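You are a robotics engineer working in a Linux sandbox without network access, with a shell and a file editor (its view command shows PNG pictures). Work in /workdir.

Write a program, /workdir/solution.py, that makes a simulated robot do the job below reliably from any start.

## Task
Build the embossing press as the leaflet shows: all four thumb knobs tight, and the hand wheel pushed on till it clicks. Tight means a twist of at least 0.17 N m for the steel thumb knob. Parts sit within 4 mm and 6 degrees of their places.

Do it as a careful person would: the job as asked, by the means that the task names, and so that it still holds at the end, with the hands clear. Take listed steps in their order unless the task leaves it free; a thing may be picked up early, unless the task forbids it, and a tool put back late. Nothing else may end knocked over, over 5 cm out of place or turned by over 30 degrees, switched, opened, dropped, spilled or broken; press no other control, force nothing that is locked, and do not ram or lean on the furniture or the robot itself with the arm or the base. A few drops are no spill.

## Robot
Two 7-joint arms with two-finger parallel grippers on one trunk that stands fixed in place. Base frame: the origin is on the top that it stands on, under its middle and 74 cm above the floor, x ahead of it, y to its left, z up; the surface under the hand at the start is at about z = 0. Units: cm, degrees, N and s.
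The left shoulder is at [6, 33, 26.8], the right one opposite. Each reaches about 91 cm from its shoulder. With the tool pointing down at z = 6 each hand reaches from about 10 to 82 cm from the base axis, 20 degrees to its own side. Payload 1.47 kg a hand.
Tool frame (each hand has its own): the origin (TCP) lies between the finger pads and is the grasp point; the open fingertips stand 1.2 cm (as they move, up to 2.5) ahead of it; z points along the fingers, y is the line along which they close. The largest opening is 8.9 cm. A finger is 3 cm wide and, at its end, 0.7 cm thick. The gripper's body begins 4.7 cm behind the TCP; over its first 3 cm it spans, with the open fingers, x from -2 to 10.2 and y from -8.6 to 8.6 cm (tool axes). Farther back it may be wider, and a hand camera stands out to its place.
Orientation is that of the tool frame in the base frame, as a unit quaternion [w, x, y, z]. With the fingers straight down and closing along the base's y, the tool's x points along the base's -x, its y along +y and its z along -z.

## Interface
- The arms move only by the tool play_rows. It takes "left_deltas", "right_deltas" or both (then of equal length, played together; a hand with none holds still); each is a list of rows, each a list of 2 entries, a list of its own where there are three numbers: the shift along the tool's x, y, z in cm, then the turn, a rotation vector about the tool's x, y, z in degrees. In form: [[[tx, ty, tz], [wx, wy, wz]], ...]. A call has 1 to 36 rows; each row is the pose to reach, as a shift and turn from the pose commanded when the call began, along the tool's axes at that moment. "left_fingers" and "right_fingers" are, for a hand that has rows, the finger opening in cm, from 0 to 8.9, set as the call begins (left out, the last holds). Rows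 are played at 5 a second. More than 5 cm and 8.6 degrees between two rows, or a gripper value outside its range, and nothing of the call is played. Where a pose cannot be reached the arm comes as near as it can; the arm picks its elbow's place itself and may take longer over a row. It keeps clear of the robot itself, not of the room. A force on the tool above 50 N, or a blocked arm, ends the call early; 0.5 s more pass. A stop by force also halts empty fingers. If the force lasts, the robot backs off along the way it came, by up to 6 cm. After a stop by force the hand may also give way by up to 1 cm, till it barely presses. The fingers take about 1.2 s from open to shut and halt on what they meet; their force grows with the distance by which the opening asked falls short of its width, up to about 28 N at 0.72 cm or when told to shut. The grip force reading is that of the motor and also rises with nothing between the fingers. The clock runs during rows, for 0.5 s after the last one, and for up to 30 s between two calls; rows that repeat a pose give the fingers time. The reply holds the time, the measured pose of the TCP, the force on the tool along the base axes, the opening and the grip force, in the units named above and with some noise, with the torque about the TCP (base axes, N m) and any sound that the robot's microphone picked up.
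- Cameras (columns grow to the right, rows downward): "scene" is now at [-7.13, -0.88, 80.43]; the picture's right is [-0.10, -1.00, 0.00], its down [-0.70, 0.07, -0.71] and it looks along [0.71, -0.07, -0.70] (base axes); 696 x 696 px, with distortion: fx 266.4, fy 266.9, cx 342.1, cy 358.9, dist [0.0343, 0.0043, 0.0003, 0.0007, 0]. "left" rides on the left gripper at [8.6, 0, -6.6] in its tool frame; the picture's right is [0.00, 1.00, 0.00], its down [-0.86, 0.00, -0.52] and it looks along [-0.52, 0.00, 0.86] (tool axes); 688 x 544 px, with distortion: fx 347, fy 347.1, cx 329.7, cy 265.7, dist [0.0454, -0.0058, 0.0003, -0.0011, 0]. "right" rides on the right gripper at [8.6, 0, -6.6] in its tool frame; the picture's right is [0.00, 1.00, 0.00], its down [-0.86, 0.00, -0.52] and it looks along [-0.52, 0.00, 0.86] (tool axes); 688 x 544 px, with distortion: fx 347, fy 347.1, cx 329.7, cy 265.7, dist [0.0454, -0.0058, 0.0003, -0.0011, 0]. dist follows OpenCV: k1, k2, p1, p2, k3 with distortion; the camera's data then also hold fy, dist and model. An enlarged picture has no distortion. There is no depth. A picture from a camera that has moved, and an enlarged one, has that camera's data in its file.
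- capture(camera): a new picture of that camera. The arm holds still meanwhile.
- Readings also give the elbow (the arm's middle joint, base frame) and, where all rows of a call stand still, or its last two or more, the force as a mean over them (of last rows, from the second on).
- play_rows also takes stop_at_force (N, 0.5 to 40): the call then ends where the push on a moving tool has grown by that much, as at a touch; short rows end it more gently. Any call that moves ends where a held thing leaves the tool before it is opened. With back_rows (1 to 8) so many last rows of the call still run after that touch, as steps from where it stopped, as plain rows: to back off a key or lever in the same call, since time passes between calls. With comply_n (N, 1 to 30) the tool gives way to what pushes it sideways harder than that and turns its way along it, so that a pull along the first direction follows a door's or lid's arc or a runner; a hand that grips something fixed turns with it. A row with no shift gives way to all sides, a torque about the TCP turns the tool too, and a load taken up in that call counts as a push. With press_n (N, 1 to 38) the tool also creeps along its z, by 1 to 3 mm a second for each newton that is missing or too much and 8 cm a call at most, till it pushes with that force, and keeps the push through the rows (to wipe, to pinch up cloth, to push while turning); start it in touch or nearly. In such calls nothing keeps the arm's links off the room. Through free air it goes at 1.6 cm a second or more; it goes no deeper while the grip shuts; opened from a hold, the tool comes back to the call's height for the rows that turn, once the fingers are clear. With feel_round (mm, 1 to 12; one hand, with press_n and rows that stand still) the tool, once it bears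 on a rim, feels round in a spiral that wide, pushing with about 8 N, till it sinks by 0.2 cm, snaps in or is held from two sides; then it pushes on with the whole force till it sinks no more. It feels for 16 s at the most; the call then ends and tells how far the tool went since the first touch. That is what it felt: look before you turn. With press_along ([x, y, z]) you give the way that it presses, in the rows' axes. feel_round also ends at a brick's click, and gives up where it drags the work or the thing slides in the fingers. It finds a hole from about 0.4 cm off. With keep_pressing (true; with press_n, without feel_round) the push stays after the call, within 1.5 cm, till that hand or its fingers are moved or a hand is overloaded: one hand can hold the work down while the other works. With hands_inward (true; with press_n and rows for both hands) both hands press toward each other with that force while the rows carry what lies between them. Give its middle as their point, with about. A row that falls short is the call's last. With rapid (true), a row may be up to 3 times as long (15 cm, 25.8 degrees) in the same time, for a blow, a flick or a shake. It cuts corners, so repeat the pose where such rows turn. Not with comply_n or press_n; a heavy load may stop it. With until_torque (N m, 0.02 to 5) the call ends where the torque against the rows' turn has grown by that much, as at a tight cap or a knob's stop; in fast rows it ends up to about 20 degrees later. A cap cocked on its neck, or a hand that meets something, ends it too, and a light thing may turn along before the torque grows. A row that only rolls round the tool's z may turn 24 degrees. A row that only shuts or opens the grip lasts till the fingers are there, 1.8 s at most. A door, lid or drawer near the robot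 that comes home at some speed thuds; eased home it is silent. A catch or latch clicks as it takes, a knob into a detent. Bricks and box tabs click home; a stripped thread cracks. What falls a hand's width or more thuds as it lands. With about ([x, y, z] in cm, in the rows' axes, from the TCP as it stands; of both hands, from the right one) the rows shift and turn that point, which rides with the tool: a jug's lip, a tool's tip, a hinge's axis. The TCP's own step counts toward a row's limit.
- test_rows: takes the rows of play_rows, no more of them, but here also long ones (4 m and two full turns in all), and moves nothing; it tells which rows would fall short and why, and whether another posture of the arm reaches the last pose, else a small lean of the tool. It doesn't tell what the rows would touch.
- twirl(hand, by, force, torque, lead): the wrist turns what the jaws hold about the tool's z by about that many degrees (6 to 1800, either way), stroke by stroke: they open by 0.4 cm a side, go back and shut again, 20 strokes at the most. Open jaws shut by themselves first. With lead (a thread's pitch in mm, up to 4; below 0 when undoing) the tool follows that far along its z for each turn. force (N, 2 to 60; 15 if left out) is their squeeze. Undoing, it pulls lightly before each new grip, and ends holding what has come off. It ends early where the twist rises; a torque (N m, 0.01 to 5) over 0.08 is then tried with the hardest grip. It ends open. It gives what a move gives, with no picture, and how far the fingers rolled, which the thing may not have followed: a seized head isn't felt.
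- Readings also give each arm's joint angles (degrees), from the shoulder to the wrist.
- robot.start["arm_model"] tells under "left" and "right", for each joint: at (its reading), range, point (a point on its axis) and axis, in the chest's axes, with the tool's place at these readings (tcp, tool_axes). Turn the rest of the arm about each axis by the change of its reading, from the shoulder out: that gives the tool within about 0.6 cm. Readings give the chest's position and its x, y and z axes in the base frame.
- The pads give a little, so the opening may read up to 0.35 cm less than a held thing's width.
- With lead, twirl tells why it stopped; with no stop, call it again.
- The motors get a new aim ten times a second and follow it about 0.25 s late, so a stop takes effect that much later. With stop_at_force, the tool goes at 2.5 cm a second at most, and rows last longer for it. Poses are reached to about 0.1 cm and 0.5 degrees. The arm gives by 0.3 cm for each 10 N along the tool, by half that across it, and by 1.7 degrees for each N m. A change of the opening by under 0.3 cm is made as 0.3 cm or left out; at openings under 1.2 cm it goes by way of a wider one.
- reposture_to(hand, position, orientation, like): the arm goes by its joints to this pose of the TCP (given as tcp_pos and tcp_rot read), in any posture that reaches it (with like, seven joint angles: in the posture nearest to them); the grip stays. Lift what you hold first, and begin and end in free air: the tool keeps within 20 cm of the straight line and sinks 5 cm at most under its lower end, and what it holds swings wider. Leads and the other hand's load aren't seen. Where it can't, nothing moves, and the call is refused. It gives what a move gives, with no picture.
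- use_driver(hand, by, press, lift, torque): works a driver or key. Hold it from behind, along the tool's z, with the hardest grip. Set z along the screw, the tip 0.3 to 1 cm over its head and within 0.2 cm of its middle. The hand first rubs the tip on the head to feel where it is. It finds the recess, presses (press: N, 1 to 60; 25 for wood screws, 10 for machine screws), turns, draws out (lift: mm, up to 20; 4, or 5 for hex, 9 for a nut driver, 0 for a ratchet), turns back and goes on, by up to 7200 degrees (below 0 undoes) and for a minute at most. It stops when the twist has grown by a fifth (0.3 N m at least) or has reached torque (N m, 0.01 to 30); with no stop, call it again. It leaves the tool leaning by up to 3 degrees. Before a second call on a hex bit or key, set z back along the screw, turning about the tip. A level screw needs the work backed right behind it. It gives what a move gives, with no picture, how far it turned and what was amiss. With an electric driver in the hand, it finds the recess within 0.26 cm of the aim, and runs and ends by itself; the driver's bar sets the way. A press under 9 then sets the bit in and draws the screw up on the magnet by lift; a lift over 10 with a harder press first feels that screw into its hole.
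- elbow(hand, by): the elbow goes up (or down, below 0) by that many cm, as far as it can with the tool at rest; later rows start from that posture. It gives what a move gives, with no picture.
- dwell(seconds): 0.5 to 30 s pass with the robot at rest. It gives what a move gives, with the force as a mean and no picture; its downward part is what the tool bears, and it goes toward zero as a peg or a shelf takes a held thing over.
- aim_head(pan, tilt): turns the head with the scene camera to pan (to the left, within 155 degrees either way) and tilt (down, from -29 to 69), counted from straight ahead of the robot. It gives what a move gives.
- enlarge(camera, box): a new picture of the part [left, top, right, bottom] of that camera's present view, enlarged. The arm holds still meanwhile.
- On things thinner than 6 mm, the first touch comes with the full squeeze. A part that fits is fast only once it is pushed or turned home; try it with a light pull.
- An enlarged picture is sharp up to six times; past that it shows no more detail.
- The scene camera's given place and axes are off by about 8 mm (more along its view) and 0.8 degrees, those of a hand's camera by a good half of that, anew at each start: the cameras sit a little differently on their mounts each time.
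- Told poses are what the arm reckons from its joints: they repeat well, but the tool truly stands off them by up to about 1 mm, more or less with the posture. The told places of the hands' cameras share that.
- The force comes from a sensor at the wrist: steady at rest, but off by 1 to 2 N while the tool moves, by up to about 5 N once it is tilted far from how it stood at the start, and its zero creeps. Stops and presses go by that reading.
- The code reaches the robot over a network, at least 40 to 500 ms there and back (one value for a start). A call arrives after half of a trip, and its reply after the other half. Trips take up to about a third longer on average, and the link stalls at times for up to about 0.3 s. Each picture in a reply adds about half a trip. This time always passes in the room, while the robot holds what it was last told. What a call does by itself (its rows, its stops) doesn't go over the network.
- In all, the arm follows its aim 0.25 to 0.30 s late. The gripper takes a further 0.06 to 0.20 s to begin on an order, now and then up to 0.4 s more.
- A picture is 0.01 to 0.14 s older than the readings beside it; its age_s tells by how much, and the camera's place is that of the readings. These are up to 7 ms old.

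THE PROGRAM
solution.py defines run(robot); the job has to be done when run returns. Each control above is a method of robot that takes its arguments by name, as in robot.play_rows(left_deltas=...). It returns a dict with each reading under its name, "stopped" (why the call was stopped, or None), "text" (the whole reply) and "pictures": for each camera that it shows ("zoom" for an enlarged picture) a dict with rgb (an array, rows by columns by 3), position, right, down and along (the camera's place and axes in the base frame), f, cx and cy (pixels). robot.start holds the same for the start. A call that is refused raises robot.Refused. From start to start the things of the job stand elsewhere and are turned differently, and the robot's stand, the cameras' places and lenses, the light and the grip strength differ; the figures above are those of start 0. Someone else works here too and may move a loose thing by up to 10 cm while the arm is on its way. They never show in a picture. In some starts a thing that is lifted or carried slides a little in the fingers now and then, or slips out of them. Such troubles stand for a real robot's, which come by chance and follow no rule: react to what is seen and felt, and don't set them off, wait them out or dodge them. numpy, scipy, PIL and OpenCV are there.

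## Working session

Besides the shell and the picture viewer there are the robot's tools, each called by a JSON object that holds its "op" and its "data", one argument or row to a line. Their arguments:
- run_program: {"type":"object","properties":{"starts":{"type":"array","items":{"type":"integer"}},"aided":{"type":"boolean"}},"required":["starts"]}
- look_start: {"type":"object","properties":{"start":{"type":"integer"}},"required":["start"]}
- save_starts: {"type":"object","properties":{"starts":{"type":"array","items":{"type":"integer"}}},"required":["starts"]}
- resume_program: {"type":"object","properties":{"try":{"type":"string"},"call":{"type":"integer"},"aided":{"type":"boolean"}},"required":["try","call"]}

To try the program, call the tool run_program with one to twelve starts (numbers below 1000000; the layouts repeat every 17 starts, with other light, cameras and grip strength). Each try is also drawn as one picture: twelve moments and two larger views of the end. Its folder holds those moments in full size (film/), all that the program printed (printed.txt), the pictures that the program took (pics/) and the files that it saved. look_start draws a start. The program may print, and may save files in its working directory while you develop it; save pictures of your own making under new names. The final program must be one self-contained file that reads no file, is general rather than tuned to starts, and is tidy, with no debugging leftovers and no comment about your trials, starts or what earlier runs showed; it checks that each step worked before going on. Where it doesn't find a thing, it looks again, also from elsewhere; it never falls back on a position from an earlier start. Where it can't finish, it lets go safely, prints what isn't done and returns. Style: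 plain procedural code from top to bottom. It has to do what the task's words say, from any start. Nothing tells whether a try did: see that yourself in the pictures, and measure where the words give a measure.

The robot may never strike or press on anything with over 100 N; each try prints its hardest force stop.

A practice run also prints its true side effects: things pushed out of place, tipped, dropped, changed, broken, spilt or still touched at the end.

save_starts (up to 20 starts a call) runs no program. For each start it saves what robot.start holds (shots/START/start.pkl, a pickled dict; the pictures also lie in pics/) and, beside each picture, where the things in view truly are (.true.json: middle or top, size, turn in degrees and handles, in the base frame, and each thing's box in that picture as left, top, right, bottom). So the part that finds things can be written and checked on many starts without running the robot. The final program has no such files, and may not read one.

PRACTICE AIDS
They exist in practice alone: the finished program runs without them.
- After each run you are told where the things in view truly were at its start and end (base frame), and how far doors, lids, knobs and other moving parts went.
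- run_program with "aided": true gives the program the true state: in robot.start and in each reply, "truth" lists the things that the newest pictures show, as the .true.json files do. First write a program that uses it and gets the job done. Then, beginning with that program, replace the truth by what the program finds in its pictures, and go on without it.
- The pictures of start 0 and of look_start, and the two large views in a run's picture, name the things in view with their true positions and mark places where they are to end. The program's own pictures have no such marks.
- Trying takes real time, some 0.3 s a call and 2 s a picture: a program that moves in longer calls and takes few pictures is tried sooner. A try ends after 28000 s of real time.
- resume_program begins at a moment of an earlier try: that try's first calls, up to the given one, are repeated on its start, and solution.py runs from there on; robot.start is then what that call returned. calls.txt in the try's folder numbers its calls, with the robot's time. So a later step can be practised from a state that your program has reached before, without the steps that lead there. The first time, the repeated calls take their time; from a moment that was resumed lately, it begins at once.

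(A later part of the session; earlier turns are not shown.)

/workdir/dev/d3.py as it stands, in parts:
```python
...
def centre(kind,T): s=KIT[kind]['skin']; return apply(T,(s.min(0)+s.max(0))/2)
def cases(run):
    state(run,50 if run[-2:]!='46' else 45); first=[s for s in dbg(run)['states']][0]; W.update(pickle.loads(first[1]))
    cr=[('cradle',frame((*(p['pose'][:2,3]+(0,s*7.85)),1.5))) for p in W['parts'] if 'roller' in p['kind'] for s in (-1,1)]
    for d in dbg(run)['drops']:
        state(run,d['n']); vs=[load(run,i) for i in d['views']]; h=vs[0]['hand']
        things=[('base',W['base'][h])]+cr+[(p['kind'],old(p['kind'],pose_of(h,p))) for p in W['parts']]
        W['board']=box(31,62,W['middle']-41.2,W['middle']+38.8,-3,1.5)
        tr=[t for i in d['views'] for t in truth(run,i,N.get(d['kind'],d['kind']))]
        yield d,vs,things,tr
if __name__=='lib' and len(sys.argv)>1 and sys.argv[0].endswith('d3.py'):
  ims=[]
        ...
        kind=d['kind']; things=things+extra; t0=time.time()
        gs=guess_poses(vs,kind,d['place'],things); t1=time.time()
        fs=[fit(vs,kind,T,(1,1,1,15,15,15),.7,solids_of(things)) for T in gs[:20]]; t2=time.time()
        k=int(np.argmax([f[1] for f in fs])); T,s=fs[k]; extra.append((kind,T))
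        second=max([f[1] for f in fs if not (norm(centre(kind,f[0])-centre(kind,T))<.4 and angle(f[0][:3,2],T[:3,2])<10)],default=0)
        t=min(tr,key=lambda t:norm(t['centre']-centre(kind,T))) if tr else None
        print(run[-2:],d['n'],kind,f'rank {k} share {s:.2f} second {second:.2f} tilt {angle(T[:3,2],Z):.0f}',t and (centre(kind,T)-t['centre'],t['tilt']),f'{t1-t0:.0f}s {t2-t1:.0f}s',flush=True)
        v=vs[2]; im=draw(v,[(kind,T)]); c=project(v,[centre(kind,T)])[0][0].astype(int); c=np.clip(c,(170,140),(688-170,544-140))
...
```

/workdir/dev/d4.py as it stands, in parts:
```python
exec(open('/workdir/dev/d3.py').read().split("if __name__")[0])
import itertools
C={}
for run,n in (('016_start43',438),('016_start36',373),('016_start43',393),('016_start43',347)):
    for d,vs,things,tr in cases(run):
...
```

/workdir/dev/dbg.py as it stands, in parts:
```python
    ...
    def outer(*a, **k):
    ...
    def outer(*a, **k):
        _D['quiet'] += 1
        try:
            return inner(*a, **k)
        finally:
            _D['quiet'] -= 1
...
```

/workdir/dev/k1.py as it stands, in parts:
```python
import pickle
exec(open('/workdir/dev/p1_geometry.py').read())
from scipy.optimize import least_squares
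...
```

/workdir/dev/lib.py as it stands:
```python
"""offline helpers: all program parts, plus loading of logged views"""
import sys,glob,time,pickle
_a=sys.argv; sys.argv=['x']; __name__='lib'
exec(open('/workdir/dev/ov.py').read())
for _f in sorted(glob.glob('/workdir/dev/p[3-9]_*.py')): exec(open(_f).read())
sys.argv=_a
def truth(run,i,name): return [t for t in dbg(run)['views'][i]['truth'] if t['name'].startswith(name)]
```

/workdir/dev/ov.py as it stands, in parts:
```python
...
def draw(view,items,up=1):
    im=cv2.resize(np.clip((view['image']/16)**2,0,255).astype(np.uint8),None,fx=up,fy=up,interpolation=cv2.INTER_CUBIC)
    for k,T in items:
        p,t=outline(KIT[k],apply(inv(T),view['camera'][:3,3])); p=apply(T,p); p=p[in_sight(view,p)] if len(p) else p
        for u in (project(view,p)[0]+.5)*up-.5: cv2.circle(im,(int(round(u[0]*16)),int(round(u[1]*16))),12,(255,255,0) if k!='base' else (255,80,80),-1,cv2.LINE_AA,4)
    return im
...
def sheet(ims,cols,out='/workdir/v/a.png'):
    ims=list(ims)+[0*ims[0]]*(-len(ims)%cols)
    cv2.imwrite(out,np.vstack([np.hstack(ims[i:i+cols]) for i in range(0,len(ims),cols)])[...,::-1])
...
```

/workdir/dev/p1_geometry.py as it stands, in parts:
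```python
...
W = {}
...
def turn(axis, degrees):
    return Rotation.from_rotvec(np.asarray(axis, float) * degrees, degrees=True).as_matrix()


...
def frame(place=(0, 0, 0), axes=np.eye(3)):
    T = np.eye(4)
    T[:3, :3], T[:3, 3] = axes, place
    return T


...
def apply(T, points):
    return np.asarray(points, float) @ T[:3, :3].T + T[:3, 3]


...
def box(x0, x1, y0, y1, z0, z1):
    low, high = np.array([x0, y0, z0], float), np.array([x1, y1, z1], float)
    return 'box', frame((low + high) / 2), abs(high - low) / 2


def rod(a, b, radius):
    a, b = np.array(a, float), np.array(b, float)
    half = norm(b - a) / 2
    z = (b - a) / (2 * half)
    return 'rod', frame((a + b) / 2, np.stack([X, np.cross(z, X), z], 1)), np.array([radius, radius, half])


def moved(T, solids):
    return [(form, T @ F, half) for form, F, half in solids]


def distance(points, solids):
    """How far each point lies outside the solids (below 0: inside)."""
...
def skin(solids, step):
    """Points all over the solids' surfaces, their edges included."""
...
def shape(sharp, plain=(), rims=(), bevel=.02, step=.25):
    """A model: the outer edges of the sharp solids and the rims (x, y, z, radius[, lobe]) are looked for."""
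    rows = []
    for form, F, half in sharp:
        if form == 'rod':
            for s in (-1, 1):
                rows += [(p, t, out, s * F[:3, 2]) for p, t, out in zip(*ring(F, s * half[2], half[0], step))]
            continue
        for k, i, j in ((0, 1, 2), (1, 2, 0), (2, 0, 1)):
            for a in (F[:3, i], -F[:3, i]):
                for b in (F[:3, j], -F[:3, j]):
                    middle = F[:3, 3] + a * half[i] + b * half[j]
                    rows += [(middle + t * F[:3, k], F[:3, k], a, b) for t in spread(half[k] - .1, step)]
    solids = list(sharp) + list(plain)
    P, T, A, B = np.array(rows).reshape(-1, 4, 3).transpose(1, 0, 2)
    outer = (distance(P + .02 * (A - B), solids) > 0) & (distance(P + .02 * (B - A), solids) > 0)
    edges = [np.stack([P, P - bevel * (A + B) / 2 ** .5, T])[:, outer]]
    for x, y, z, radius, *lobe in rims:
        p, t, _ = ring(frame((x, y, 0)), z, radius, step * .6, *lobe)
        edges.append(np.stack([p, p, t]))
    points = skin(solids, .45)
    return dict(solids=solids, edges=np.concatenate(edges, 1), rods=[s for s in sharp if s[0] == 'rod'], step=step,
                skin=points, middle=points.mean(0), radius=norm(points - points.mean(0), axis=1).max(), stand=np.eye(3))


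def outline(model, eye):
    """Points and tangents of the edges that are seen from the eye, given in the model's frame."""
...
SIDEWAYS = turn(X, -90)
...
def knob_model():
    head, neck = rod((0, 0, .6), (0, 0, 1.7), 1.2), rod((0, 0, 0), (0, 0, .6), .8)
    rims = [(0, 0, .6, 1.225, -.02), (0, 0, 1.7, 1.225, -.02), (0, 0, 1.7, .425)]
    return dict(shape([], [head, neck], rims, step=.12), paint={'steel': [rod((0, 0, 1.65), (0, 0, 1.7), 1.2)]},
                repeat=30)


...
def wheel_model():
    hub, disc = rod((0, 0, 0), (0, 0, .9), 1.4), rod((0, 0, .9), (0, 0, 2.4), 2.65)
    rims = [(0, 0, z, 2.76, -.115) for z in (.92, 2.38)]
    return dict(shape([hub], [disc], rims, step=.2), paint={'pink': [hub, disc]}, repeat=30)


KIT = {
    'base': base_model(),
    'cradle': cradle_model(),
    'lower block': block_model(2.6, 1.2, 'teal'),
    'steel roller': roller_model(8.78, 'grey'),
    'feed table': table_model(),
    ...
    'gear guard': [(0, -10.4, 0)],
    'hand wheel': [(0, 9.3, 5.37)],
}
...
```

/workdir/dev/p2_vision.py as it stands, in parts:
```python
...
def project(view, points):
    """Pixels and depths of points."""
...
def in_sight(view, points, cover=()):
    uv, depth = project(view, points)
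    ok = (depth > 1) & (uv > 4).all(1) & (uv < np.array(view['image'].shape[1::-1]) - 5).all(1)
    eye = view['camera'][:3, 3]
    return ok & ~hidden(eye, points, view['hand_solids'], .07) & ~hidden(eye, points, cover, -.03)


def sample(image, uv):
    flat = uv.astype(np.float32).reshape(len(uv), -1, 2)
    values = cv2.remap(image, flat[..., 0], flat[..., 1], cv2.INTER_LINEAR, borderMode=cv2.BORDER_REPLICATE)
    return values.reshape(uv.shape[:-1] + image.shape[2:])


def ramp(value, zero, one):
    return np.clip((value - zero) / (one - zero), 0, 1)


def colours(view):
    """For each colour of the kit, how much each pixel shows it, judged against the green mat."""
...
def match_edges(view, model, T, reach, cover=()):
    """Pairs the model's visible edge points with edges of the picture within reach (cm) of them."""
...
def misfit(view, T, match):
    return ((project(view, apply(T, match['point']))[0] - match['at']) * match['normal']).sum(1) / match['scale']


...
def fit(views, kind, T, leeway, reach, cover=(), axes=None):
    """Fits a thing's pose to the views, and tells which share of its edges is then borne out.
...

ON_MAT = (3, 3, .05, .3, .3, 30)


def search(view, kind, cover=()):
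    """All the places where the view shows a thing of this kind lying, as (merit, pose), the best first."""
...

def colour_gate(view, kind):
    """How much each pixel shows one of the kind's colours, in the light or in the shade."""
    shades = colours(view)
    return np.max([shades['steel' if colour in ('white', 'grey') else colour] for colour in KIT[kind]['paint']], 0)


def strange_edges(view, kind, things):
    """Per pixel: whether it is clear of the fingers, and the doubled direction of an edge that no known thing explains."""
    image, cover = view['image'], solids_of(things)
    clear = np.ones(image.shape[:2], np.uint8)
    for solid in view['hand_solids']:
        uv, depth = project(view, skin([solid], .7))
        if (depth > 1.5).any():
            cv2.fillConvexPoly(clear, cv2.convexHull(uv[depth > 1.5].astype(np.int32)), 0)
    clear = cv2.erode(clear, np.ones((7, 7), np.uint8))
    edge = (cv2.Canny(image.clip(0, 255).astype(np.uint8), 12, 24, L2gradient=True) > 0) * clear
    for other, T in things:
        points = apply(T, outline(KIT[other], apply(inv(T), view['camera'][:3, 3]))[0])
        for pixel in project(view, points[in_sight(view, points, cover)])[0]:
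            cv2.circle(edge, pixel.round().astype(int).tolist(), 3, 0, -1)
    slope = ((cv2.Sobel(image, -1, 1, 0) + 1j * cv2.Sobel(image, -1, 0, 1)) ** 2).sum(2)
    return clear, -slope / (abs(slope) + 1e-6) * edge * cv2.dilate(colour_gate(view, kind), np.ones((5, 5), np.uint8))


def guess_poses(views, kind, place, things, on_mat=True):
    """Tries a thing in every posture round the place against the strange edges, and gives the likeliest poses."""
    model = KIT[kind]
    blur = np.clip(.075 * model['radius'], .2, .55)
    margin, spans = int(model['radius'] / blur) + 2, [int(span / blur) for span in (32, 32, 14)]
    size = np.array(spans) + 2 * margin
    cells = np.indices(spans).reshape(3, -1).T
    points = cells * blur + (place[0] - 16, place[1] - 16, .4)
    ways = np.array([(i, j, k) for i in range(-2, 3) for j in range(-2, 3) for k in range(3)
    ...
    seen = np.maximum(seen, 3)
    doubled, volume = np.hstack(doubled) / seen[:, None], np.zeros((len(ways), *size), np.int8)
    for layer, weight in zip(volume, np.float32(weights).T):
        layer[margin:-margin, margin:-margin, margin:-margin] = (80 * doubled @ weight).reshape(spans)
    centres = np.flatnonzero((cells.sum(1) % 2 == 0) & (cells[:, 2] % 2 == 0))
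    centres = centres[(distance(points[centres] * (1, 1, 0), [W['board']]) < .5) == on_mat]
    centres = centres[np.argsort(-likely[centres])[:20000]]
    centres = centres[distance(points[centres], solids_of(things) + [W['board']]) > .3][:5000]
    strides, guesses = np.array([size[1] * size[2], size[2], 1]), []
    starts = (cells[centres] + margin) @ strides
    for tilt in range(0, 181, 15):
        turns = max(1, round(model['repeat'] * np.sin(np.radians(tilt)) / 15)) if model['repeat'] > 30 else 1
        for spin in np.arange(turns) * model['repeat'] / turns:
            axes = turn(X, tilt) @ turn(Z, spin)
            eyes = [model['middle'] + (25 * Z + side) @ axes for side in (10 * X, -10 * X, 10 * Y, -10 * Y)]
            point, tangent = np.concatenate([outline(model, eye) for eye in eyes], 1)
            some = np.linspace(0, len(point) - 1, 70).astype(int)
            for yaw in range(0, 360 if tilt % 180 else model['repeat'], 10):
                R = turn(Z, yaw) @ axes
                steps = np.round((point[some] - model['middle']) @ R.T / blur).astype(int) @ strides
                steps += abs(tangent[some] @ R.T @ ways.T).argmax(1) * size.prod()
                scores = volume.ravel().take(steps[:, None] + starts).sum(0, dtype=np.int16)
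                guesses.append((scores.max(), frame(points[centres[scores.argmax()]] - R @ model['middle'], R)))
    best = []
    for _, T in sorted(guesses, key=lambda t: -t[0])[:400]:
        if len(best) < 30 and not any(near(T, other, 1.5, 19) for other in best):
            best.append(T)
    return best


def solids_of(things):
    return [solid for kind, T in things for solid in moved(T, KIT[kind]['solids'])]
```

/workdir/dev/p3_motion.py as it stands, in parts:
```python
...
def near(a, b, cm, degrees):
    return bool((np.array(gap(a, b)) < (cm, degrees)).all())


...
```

View /workdir/v/a.png

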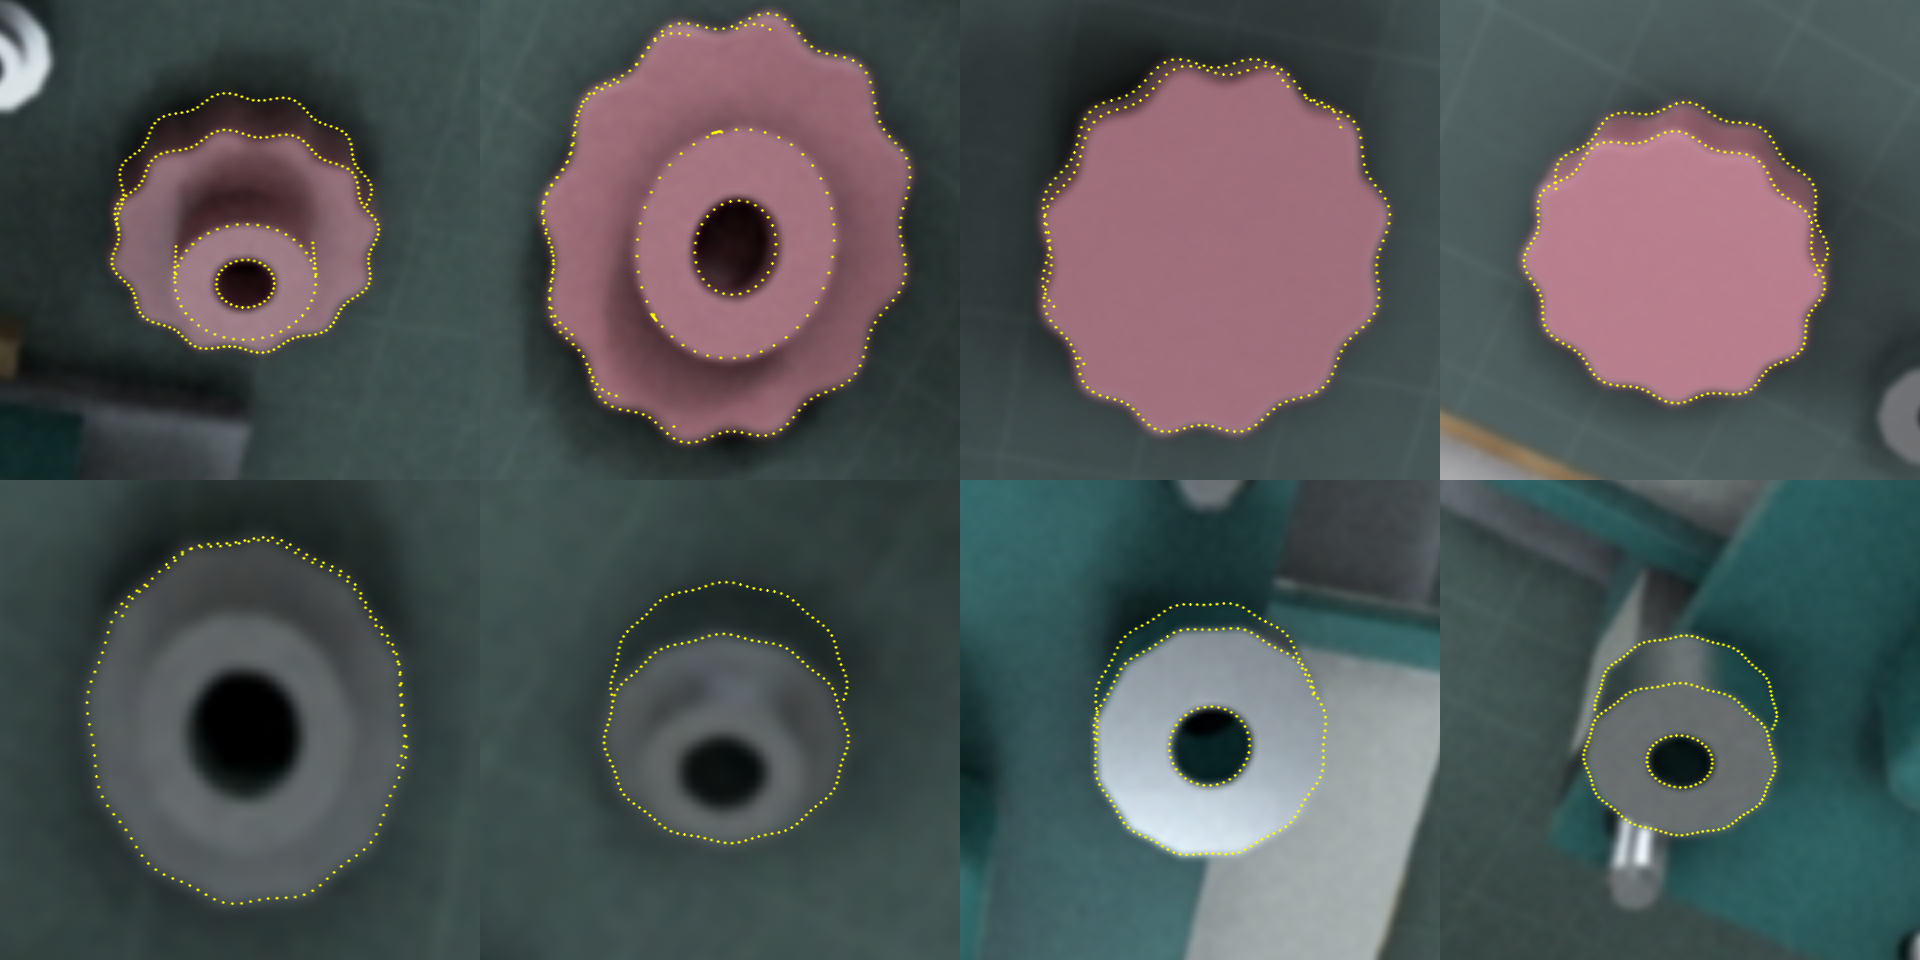

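```bash
cd /workdir; python3 - <<'E'
s=open('dev/p1_geometry.py').read()
s=s.replace("""rod((0, 0, 0), (0, 0, .9), 1.4), rod((0, 0, .9), (0, 0, 2.4), 2.65)
    rims = [(0, 0, z, 2.76, -.115) for z in (.92, 2.38)]""","""rod((0, 0, 0), (0, 0, 1.3), 1.4), rod((0, 0, 1.3), (0, 0, 2.9), 2.57)
    rims = [(0, 0, 1.32, 2.67, -.1), (0, 0, 2.88, 2.67, -.1), (0, 0, 0, .57)]""")
s=s.replace("(0, 0, 1.7, .425)]","(0, 0, 1.7, .425), (0, 0, 0, .43)]")
s=s.replace("'hand wheel': [(0, 9.3, 5.37)]","'hand wheel': [(0, 9.1, 5.37)]")
open('dev/p1_geometry.py','w').write(s)
s=open('dev/p2_vision.py').read()
s=s.replace("""    strides, guesses = np.array([size[1] * size[2], size[2], 1]), []
    starts = (cells[centres] + margin) @ strides
""","""    strides, postures = np.array([size[1] * size[2], size[2], 1]), []
    starts, best = (cells[centres] + margin) @ strides, np.zeros(len(centres), int)
""")
a=s.index("                guesses.append((scores.max()"); b=s.index("def solids_of(things)")
s=s[:a]+'''                best = np.maximum(best, scores.astype(int) * 100000 + len(postures))
                postures.append(R)
    guesses = []
    for k in np.argsort(-best)[:2500]:
        middle, R = points[centres[k]], postures[best[k] % 100000]
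        rivals = [T for T in guesses if norm(apply(T, model['middle']) - middle) < .5 * model['radius'] + .7]
        if len(guesses) < 16 and len(rivals) < 4 and not any(alike(kind, T, frame(middle - R @ model['middle'], R), 1.5, 19) for T in rivals):
            guesses.append(frame(middle - R @ model['middle'], R))
    return guesses


def alike(kind, a, b, cm, degrees):
    """Whether two poses are nearly the same, a turn of the thing into itself aside."""
    spins = range(0, 360, KIT[kind]['repeat'] if KIT[kind]['repeat'] > 30 else 4)
    return norm((a - b)[:3, 3]) < cm and any(near(a, b @ frame(axes=turn(Z, spin)), cm, degrees) for spin in spins)


def evidence(views, kind, T, cover):
    """How strongly edges and colours speak for a thing in this pose; 0 where it would be inside something else."""
    model, count = KIT[kind], 0.
    if (distance(apply(T, model['skin']), cover) < -.3).mean() > .03:
        return 0.
    for view in views:
        match = match_edges(view, model, T, .08, cover)
        count += ((abs(misfit(view, T, match)) < np.maximum(.06, 1 / match['scale'])).sum() - .35 * match['count'])
    for colour, solids in model['paint'].items():
        points, shown = apply(T, skin(solids, .5)), [[.5] * 5]
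        for view in views:
            seen = points[in_sight(view, points, cover + moved(T, model['solids']))]
            if len(seen):
                shown.append(sample(colours(view)[shade(colour)], project(view, seen)[0]))
        count *= ramp(np.concatenate(shown).mean(), 0, .5)
    return count


def locate(views, kind, guesses, cover):
    """Fits the guesses, and the best of them turned over; gives the winner with the share of its edges borne out."""
    def refined(T, reach):
        T, share = fit(views, kind, T, (1, 1, 1, 15, 15, 15), reach, cover)
        return evidence(views, kind, T, cover), share, T

    found = sorted((refined(T, .7) for T in guesses), key=lambda t: -t[0])
    body = KIT[kind]['body']
    for axis, degrees in ((X, 90), (X, 180), (X, 270), (Y, 180), (Z, 180), (Z, 15)):
        found.append(refined(found[0][2] @ frame(body, turn(axis, degrees)) @ frame(-body), .5))
    merit, share, T = max(found, key=lambda t: t[0] * (1 + .03 * t[2][2, 2]))
    return T, share * (merit > 20)


'''+s[b:]
s=s.replace('''def colour_gate(view, kind):
    """How much each pixel shows one of the kind's colours, in the light or in the shade."""
    shades = colours(view)
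    return np.max([shades['steel' if colour in ('white', 'grey') else colour] for colour in KIT[kind]['paint']], 0)
''','''def shade(colour):
    """The colour that covers this one both in the light and in the shade."""
    return 'steel' if colour in ('white', 'grey') else colour


def colour_gate(view, kind):
    return np.max([colours(view)[shade(colour)] for colour in KIT[kind]['paint']], 0)
''')
open('dev/p2_vision.py','w').write(s)
s=open('dev/p1_geometry.py').read()
s=s.replace("""    points = skin(solids, .45)
""","""    points = skin(solids, .45)
""")
open('dev/p1_geometry.py','w').write(s)
s=open('dev/d3.py').read()
a=s.index("        fs=[fit("); b=s.index("        t=min(tr")
s=s[:a]+"""        gs+=[W['base'][vs[0]['hand']]@frame(d['seat'],SIDEWAYS if kind=='hand wheel' else KIT[kind]['stand'])]
        T,s=locate(vs,kind,gs,solids_of(things)+[W['board']]); t2=time.time(); k=len(gs); second=evidence(vs,kind,T,solids_of(things))
        if s>.55: extra.append((kind,T))
"""+s[b:].replace("rank {k}","n {k}").replace("second {second:.2f}","ev {second:.0f}")
s=s.replace("def cases","for k,b in {'lower block':1.3,'tall block':1.7,'pressure block':.6,'steel roller':0,'rubber roller':0,'feed table':3.3,'bridge':.4,'thumb knob':1.15,'gear guard':4,'hand wheel':2.1}.items(): KIT[k]['body']=b*Z\ndef cases")
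open('dev/d3.py','w').write(s)
E
cat > dev/d3.sh <<'E'
cd /workdir; export OMP_NUM_THREADS=1
(python3 dev/d3.py 36 43 34 > v/o1.txt 2>&1 &  python3 dev/d3.py 38 35 46 > v/o2.txt 2>&1; wait); cat v/o1.txt v/o2.txt | sed -E 's/array//; s/[(),]//g; s/ +/ /g'
E
bash dev/d3.sh
```

```text
36 50 lower block n 17 share 0.84 ev 401 tilt 1 [0.12 0.07 0.01] 0 4s 6s
36 73 lower block n 17 share 0.79 ev 424 tilt 91 [ 0.06 -0.08 0.11] 90 4s 6s
36 96 steel roller n 17 share 0.77 ev 380 tilt 104 [0.08 0.09 0.11] 104 2s 7s
36 119 feed table n 17 share 0.81 ev 587 tilt 52 [0.19 0.12 0.08] 51 3s 7s
36 140 feed table n 17 share 0.78 ev 589 tilt 74 [-0. -0.05 0.09] 75 3s 8s
36 177 tall block n 17 share 0.00 ev 0 tilt 41 [-0.01 0.02 0.09] 40 4s 5s
36 199 rubber roller n 17 share 0.75 ev 369 tilt 87 [ 0.04 0.01 -0.01] 88 2s 7s
36 221 pressure block n 17 share 0.76 ev 300 tilt 3 [0.14 0.1 0.06] 0 4s 5s
36 244 pressure block n 17 share 0.87 ev 412 tilt 16 [-0. -0.12 0.13] 16 4s 5s
36 266 bridge n 17 share 0.79 ev 906 tilt 17 [0.11 0.1 0.12] 17 3s 10s
36 289 thumb knob n 17 share 0.43 ev 67 tilt 70 [-10.5 11.14 -2.45] 143 4s 6s
36 351 gear guard n 17 share 0.90 ev 641 tilt 90 [0.09 0.09 0.03] 90 5s 7s
36 373 hand wheel n 17 share 0.89 ev 562 tilt 0 None 3s 8s
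43 323 thumb knob n 17 share 0.53 ev 159 tilt 67 [-3.98 2.93 -1.69] 55 4s 7s
43 347 thumb knob n 17 share 0.53 ev 161 tilt 60 [-4.28 8.32 -4.32] 55 3s 6s
43 369 thumb knob n 17 share 0.91 ev 519 tilt 1 [ 0.01 -0.07 0.1 ] 0 4s 6s
43 393 thumb knob n 17 share 0.55 ev 209 tilt 164 [ 0.15 -0.09 0.97] 180 3s 6s
43 416 gear guard n 17 share 0.77 ev 425 tilt 90 [ 0.07 -0.01 0.12] 90 5s 6s
43 438 hand wheel n 17 share 0.92 ev 832 tilt 180 None 3s 7s
34 51 lower block n 17 share 0.80 ev 373 tilt 0 [ 0.17 -0.09 0.07] 0 5s 6s
34 74 lower block n 17 share 0.83 ev 459 tilt 89 [ 0.12 -0.1 0.11] 88 3s 6s
34 97 steel roller n 17 share 0.83 ev 419 tilt 92 [ 0.23 -0.13 0.03] 93 2s 8s
34 120 feed table n 17 share 0.87 ev 680 tilt 41 [ 0.26 -0.07 0.1 ] 39 3s 8s
34 143 feed table n 17 share 0.81 ev 680 tilt 60 [ 0.07 -0.13 0.17] 60 3s 8s
34 165 tall block n 17 share 0.93 ev 591 tilt 21 [ 0.11 -0.09 0.08] 22 4s 6s
34 188 tall block n 17 share 0.89 ev 557 tilt 1 [ 0.17 -0.07 0.12] 0 3s 6s
34 211 rubber roller n 17 share 0.00 ev 15 tilt 84 [0.14 2.8 0.29] 75 2s 7s
34 233 pressure block n 17 share 0.82 ev 300 tilt 10 [ 0.15 -0.09 0.16] 10 4s 5s
34 256 pressure block n 17 share 0.80 ev 359 tilt 27 [ 0.17 -0.06 0.07] 27 4s 5s
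34 278 bridge n 17 share 0.81 ev 924 tilt 47 [ 0.13 -0.05 0.1 ] 47 3s 11s
34 415 gear guard n 17 share 0.96 ev 707 tilt 64 [ 0.04 -0.06 0.11] 64 5s 7s
34 437 hand wheel n 17 share 0.81 ev 503 tilt 40 None 3s 8s
38 122 feed table n 17 share 0.84 ev 511 tilt 0 [-0.1 -0.07 0.05] 0 3s 7s
38 145 feed table n 17 share 0.81 ev 641 tilt 60 [-0.12 -0.12 0.16] 60 3s 7s
38 167 tall block n 17 share 0.92 ev 514 tilt 180 [-0.01 -0.17 0.13] 180 4s 6s
38 189 tall block n 17 share 0.82 ev 378 tilt 89 [-0.08 -0.02 0.14] 90 4s 6s
38 211 rubber roller n 17 share 0.00 ev -8 tilt 84 [13.11 22.99 0.15] 91 1s 6s
38 233 pressure block n 17 share 0.93 ev 448 tilt 1 [ 0. -0.12 0.1 ] 0 4s 5s
38 256 pressure block n 17 share 0.86 ev 325 tilt 1 [-0.06 -0.08 0.15] 180 4s 5s
38 278 bridge n 17 share 0.76 ev 776 tilt 46 [-0.08 -0.05 0.14] 46 3s 10s
38 363 gear guard n 17 share 0.80 ev 474 tilt 90 [ 0.03 -0.07 0.12] 90 5s 7s
38 385 hand wheel n 17 share 0.00 ev 0 tilt 86 None 3s 6s
35 159 tall block n 17 share 0.82 ev 425 tilt 90 [-0.1 0.08 0.07] 90 5s 6s
35 182 tall block n 17 share 0.87 ev 447 tilt 1 [0.03 0. 0.06] 0 4s 7s
35 205 rubber roller n 17 share 0.82 ev 462 tilt 92 [-0.11 -0.04 0.1 ] 92 2s 7s
35 227 pressure block n 17 share 0.89 ev 434 tilt 19 [-0.09 0.03 0.05] 19 4s 6s
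35 250 pressure block n 17 share 0.77 ev 262 tilt 0 [ 0.06 -0.01 0.09] 0 5s 6s
35 272 bridge n 17 share 0.80 ev 762 tilt 20 [ 0.06 -0.06 0.04] 20 3s 10s
35 397 gear guard n 17 share 0.84 ev 553 tilt 0 [-0.1 0.04 0.08] 0 5s 7s
35 419 hand wheel n 17 share 0.00 ev -44 tilt 130 None 3s 7s
46 53 lower block n 17 share 0.91 ev 342 tilt 0 [-0.09 -0.03 0.11] 0 4s 6s
46 76 lower block n 17 share 0.79 ev 352 tilt 90 [-0.03 0.07 0.07] 90 4s 6s
46 99 steel roller n 17 share 0.53 ev 52 tilt 90 [-25.52 8.61 -0.91] 91 2s 8s
46 122 feed table n 17 share 0.73 ev 557 tilt 60 [-0.1 0.16 0.05] 60 3s 9s
46 146 feed table n 17 share 0.82 ev 596 tilt 44 [-0.14 0.01 0.02] 45 3s 8s
46 167 tall block n 17 share 0.82 ev 418 tilt 91 [-0.03 -0.06 0.05] 90 4s 6s
46 189 tall block n 17 share 0.94 ev 589 tilt 0 [-0.08 0.11 0.09] 0 4s 7s
46 212 rubber roller n 17 share 0.72 ev 361 tilt 96 [-0.08 -0.05 0.11] 96 2s 7s
46 234 pressure block n 17 share 0.89 ev 425 tilt 1 [-0.04 0. 0.11] 0 4s 5s
46 257 pressure block n 17 share 0.80 ev 352 tilt 1 [-0.07 0.06 0.11] 180 4s 6s
46 279 bridge n 17 share 0.81 ev 961 tilt 50 [-0.09 0.07 0.12] 50 3s 11s
46 442 gear guard n 17 share 0.94 ev 661 tilt 90 [-0.01 -0.08 0.04] 90 5s 7s
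46 464 hand wheel n 17 share 0.91 ev 592 tilt 1 None 3s 7s
```

```bash
cd /workdir; cat > dev/d5.py <<'E'
exec(open('/workdir/dev/d3.py').read().split("if __name__")[0])
src=open('/workdir/dev/p2_vision.py').read(); a=src.index('def guess_poses'); b=src.index('def alike')
exec(src[a:b].replace("    return guesses","    globals().update(L=locals())\n    return guesses"))
ims=[]
for run,n,c in (('016_start43',323,(34.7,10.5,7.1)),('016_start43',347,(44.7,18.4,11.6)),('016_start43',393,(42.2,30.4,2.4)),('016_start36',289,(42.7,-3.3,9.6))):
    for d,vs,things,tr in cases(run):
        if d['n']==n: break
    gs=guess_poses(vs,'thumb knob',d['place'],things)
    P=L['points'][L['centres']]; dd=norm(P-c,axis=1); sc=L['best']//100000
    print(n,'near centres',(dd<.5).sum(),'best near',sc[dd<.6].max(initial=0),'top',sc.max(),'rank',(sc>sc[dd<.6].max(initial=0)).sum(), 'likely near',L['likely'][norm(L['points']-c,axis=1)<.4].max(),'cut',L['likely'][L['centres']].min())
    print(np.array([centre('thumb knob',T) for T in gs]).round(1).tolist())
    for v in vs[:3]:
        cl,e=strange_edges(v,'thumb knob',things); im=draw(v,[]); im[abs(e)>.3]=(255,0,0)
        p=np.clip(project(v,[c])[0][0].astype(int),130,(688-130,544-130)); ims.append(im[p[1]-130:p[1]+130,p[0]-130:p[0]+130])
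sheet(ims,6)
E
python3 dev/d5.py
```

```text
323 near centres 16 best near 2208 top 2208 rank 0 likely near 0.4762525890003258 cut -1.2915430911001071
[[34.7, 10.6, 6.8], [30.7, 19.0, 3.6], [30.7, 17.0, 4.0], [34.7, 10.6, 7.2], [30.7, 15.0, 4.4], [31.1, 16.6, 5.2], [30.7, 13.4, 4.8], [34.9, 10.4, 7.6], [30.9, 18.4, 4.8], [30.6, 17.4, 5.2], [34.9, 10.4, 6.8], [30.7, 13.8, 4.0], [31.1, 13.8, 6.0], [30.6, 15.8, 5.6], [30.7, 20.2, 2.8], [31.3, 15.2, 6.0]]
347 near centres 0 best near 0 top 2446 rank 5000 likely near -1.6828609232281668 cut -0.6683300922281277
[[30.6, 13.3, 3.6], [30.6, 14.9, 3.6], [31.4, 13.7, 4.8], [30.5, 13.3, 4.4], [30.8, 11.9, 4.0], [30.6, 16.9, 3.2], [30.5, 15.3, 4.0], [31.4, 15.3, 4.8], [30.6, 6.1, 4.0], [31.6, 11.9, 5.2], [30.6, 4.1, 4.4], [30.5, 11.3, 4.4], [30.6, 18.5, 3.2], [31.1, 11.9, 5.6], [31.0, 10.5, 4.4], [30.6, 20.1, 2.8]]
393 near centres 5 best near 3811 top 3811 rank 0 likely near -0.2124470506808086 cut -1.1283835522627277
[[42.3, 30.4, 2.0], [43.1, 36.0, 2.0], [42.3, 30.0, 2.8], [41.9, 30.0, 2.4], [30.6, 15.8, 3.6], [30.6, 14.2, 3.6], [42.5, 30.6, 3.2], [31.4, 15.4, 4.8], [42.7, 36.0, 2.0], [31.0, 20.6, 3.2], [31.4, 19.4, 4.0], [31.4, 17.0, 4.4], [30.6, 12.2, 3.6], [30.6, 19.0, 2.8], [30.6, 17.4, 3.2], [42.1, 29.8, 3.6]]
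289 near centres 6 best near 1915 top 1953 rank 6 likely near 0.07893826526929251 cut -0.903911217779924
[[52.7, 1.8, 5.2], [40.5, -16.4, 3.2], [42.9, -3.2, 9.6], [52.5, 0.0, 4.8], [53.5, 2.6, 4.0], [39.9, -14.2, 3.2], [40.5, -14.4, 3.2], [51.5, -0.6, 6.4], [53.1, 1.4, 4.0], [52.5, 0.0, 4.4], [52.1, 1.2, 6.4], [52.1, 1.6, 5.6], [52.7, 4.2, 6.0], [52.9, 1.6, 5.2], [30.7, -15.0, 4.8], [53.5, 3.0, 3.6]]
```

View /workdir/v/a.png

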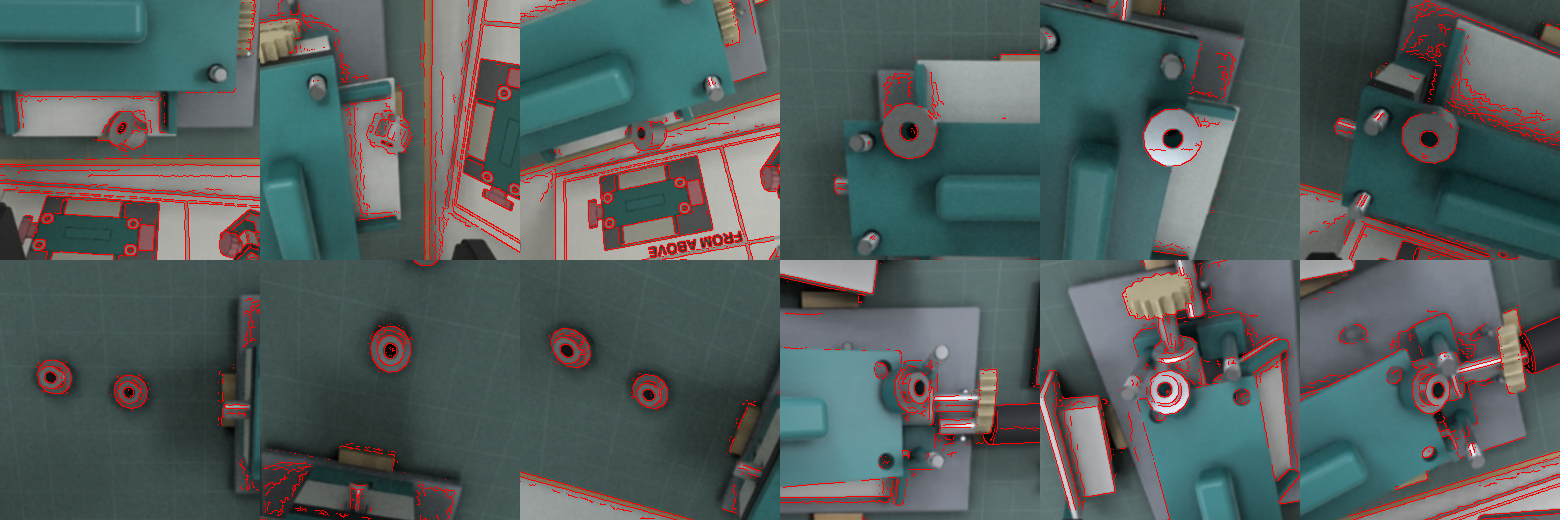

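```bash
cd /workdir; python3 - <<'E'
s=open('dev/p2_vision.py').read()
a=s.index('def strange_edges'); b=s.index('def alike')
s=s[:a]+'''def fill(view, points):
    """The pixels within the outline of those of the points that lie before the camera."""
    uv, depth = project(view, points)
    mask = np.zeros(view['image'].shape[:2], np.uint8)
    return cv2.fillConvexPoly(mask, cv2.convexHull(uv[depth > 1.5].astype(np.int32)), 1) if (depth > 1.5).any() else mask


def strange_edges(view, kind, things):
    """Per pixel, the doubled direction of an edge in the kind's colours that none of the known things explains."""
    image, cover = view['image'], solids_of(things)
    edge = cv2.Canny(image.clip(0, 255).astype(np.uint8), 14, 28, L2gradient=True) // 255
    for other, T in things:
        points = apply(T, outline(KIT[other], apply(inv(T), view['camera'][:3, 3]))[0])
        for pixel in project(view, points[in_sight(view, points, cover)])[0]:
            cv2.circle(edge, pixel.round().astype(int).tolist(), 3, 0, -1)
    slope = ((cv2.Sobel(image, -1, 1, 0) + 1j * cv2.Sobel(image, -1, 0, 1)) ** 2).sum(2)
    return -slope / (abs(slope) + 1e-6) * edge * cv2.dilate(colour_gate(view, kind), np.ones((5, 5), np.uint8))


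def edge_cloud(views, kind, points, blur, things, on_mat):
    """For each point in space: how well the views show an edge there along each of WAYS, and the thing's middle."""
    _, board, half = W['board']
    mat = apply(board, skin([box(*np.outer(half - (.8, .8, 0), (-1, 1)).ravel()[:4], half[2], half[2])], 2))
    doubled, weights, likely, seen = [], [], 0., 0.
    for view in views:
        fingers = np.max([fill(view, skin([solid], .7)) for solid in view['hand_solids']], 0)
        clear = 1 - cv2.dilate(fingers, np.ones((7, 7), np.uint8))
        edge = strange_edges(view, kind, things) * clear * np.maximum(fill(view, mat), .4 if on_mat else 1.)
        scale = view['focal'][0] / norm(view['camera'][:3, 3] - points.mean((0, 1, 2)))
        fine, wide = blur * scale, (.3 * KIT[kind]['radius'] + .4) * scale
        maps = [cv2.GaussianBlur(part.astype(np.float32), (0, 0), fine) * fine * 2.5 for part in (edge.real, edge.imag)]
        busy = np.minimum(cv2.GaussianBlur(abs(edge).astype(np.float32), (0, 0), wide) * wide * 2, 1)
        maps += [np.log(.1 + busy * cv2.GaussianBlur(colour_gate(view, kind), (0, 0), .5 * scale)), np.ones_like(busy)]
        uv = project(view, points.reshape(-1, 3))[0].astype(np.float32).reshape(len(points), -1, 2)
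        values = cv2.remap(np.dstack(maps) * clear[..., None], uv, None, cv2.INTER_LINEAR).reshape(*points.shape[:3], 4)
        likely, seen = likely + values[..., 2] + values[..., 3], seen + values[..., 3:]
        flat = (WAYS @ view['camera'][:3, 0] + 1j * WAYS @ view['camera'][:3, 1]) ** 2
        doubled.append(values[..., :2].clip(-1, 1))
        weights += [flat.real, flat.imag]
    doubled = np.concatenate(doubled, 3) * 80 / np.maximum(seen, 3)
    return np.array([(doubled @ weight).astype(np.int8) for weight in np.float32(weights).T]), likely


def postures(kind):
    """Every way that a thing may lie: its axes, and the edges then seen from above, counted from its middle."""
    model, found = KIT[kind], []
    for tilt in range(0, 181, 15):
        spins = max(1, round(model['repeat'] * np.sin(np.radians(tilt)) / 15)) if model['repeat'] > 30 else 1
        for spin in np.arange(spins) * model['repeat'] / spins:
            axes = turn(X, tilt) @ turn(Z, spin)
            eyes = [model['middle'] + (25 * Z + side) @ axes for side in (10 * X, -10 * X, 10 * Y, -10 * Y)]
            edges = np.concatenate([outline(model, eye) for eye in eyes], 1)
            point, tangent = edges[:, np.linspace(0, edges.shape[1] - 1, 70).astype(int)]
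            for yaw in range(0, 360 if tilt % 180 else model['repeat'], 10):
                R = turn(Z, yaw) @ axes
                found.append((R, (point - model['middle']) @ R.T, tangent @ R.T))
    return found


def guess_poses(views, kind, place, things, on_mat):
    """Tries a thing in every posture round the place against the strange edges, and gives the likeliest poses."""
    model, lies = KIT[kind], postures(kind)
    blur = np.clip(.075 * model['radius'], .2, .55)
    cells = np.indices([int(span / blur) for span in (34, 34, 14)]).transpose(1, 2, 3, 0)
    points = cells * blur + (place[0] - 17, place[1] - 17, .4)
    cloud, likely = edge_cloud(views, kind, points, blur, things, on_mat)
    margin, room = int(model['radius'] / blur) + 2, 16000000 // len(lies)
    cloud = np.pad(cloud, [(0, 0)] + [(margin, margin)] * 3)
    even = (cells.sum(3) % 2 == 0) & ((cells[..., 2] % 2 == 0) | (model['repeat'] <= 30))
    cells, points, likely = cells[even], points[even], likely[even]
    tried = np.flatnonzero((distance(points * (1, 1, 0), [W['board']]) < .5) == on_mat)
    tried = tried[np.argsort(-likely[tried])[:3 * room]]
    tried = tried[distance(points[tried], solids_of(things) + [W['board']]) > .3][:room]
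    starts, best = (cells[tried] + margin) @ cloud.strides[1:], np.zeros(len(tried), int)
    for k, (_, point, tangent) in enumerate(lies):
        steps = np.c_[abs(tangent @ WAYS.T).argmax(1), np.round(point / blur)].astype(int) @ cloud.strides
        scores = cloud.ravel().take(steps[:, None] + starts).sum(0, dtype=np.int16)
        best = np.maximum(best, scores.astype(int) * len(lies) + k)
    guesses = []
    for k in np.argsort(-best)[:2500]:
        middle, R = points[tried[k]], lies[best[k] % len(lies)][0]
        T = frame(middle - R @ model['middle'], R)
        rivals = [G for G in guesses if norm(apply(G, model['middle']) - middle) < .5 * model['radius'] + .7]
        if len(guesses) < 16 and len(rivals) < 4 and not any(alike(kind, G, T, 1.5, 19) for G in rivals):
            guesses.append(T)
    return guesses


'''+s[b:]
s=s.replace("ON_MAT = (3, 3, .05, .3, .3, 30)\n","""ON_MAT = (3, 3, .05, .3, .3, 30)
WAYS = np.array([way / norm(way) for way in np.mgrid[-2:3, -2:3, :3].reshape(3, -1).T
                 if np.gcd.reduce(way) == 1 and tuple(way[::-1]) > (0, 0, 0) and way @ way < 6])
""")
s=s.replace("""; 0 where it would be inside something else.\"\"\"
    model, count = KIT[kind], 0.
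    if (distance(apply(T, model['skin']), cover) < -.3).mean() > .03:
        return 0.
""",""".\"\"\"
    model, count = KIT[kind], 0.
""")
s=s.replace("""        count *= ramp(np.concatenate(shown).mean(), 0, .5)
    return count""","""        count *= ramp(np.concatenate(shown).mean(), 0, .5)
    return count * max(.4, ramp((distance(apply(T, model['skin']), cover) < -.3).mean(), .1, 0))""")
s=s.replace("""    def refined(T, reach):
        T, share = fit(views, kind, T, (1, 1, 1, 15, 15, 15), reach, cover)""","""    def refined(T):
        T, share = fit(views, kind, T, (1, 1, 1, 15, 15, 15), min(.7, .2 * KIT[kind]['radius']), cover)""")
s=s.replace("refined(T, .7)","refined(T)").replace("frame(-body), .5))","frame(-body)))")
open('dev/p2_vision.py','w').write(s)
s=open('dev/d3.py').read()
s=s.replace("gs=guess_poses(vs,kind,d['place'],things)","gs=guess_poses(vs,kind,d['place'],things,(run[-2:],d['n']) not in (('35',419),('38',211),('38',385)))")
open('dev/d3.py','w').write(s)
E
bash dev/d3.sh | awk '{ if ($0 ~ /knob|wheel|roller|Error|File/ || $0 ~ /share 0\.[0-6]/) print }'
```

```text
36 96 steel roller n 17 share 0.77 ev 382 tilt 104 [0.08 0.09 0.11] 104 4s 8s
36 199 rubber roller n 17 share 0.75 ev 370 tilt 87 [ 0.04 0.01 -0.01] 88 3s 8s
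36 289 thumb knob n 17 share 0.51 ev 82 tilt 60 [ 7.67 -12.42 -5.75] 143 8s 4s
36 373 hand wheel n 17 share 0.89 ev 562 tilt 0 None 7s 7s
43 323 thumb knob n 17 share 0.61 ev 210 tilt 67 [-3.86 4.96 -1.8 ] 55 7s 4s
43 347 thumb knob n 17 share 0.88 ev 531 tilt 0 [ 0.01 -0.05 0.09] 0 7s 4s
43 369 thumb knob n 17 share 0.80 ev 206 tilt 56 [ 0.02 -0.05 0.27] 55 7s 4s
43 393 thumb knob n 17 share 0.92 ev 270 tilt 179 [-0.02 -0.03 -0.02] 180 7s 4s
43 438 hand wheel n 17 share 0.92 ev 833 tilt 180 None 8s 7s
34 97 steel roller n 17 share 0.84 ev 420 tilt 92 [ 0.23 -0.13 0.03] 93 3s 8s
34 211 rubber roller n 17 share 0.80 ev 448 tilt 75 [ 0.11 -0.16 0.04] 75 3s 8s
34 437 hand wheel n 17 share 0.81 ev 502 tilt 40 None 7s 7s
38 211 rubber roller n 17 share 0.51 ev 16 tilt 101 [12.44 27.77 0.02] 91 2s 8s
38 385 hand wheel n 17 share 0.00 ev -0 tilt 86 None 6s 6s
35 205 rubber roller n 17 share 0.82 ev 461 tilt 92 [-0.11 -0.04 0.1 ] 92 3s 8s
35 419 hand wheel n 17 share 0.76 ev 421 tilt 159 None 6s 6s
46 99 steel roller n 17 share 0.86 ev 102 tilt 90 [-0.01 -0.11 0.08] 91 3s 7s
46 212 rubber roller n 17 share 0.72 ev 360 tilt 96 [-0.08 -0.06 0.11] 96 3s 8s
46 464 hand wheel n 17 share 0.91 ev 590 tilt 1 None 8s 7s
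```

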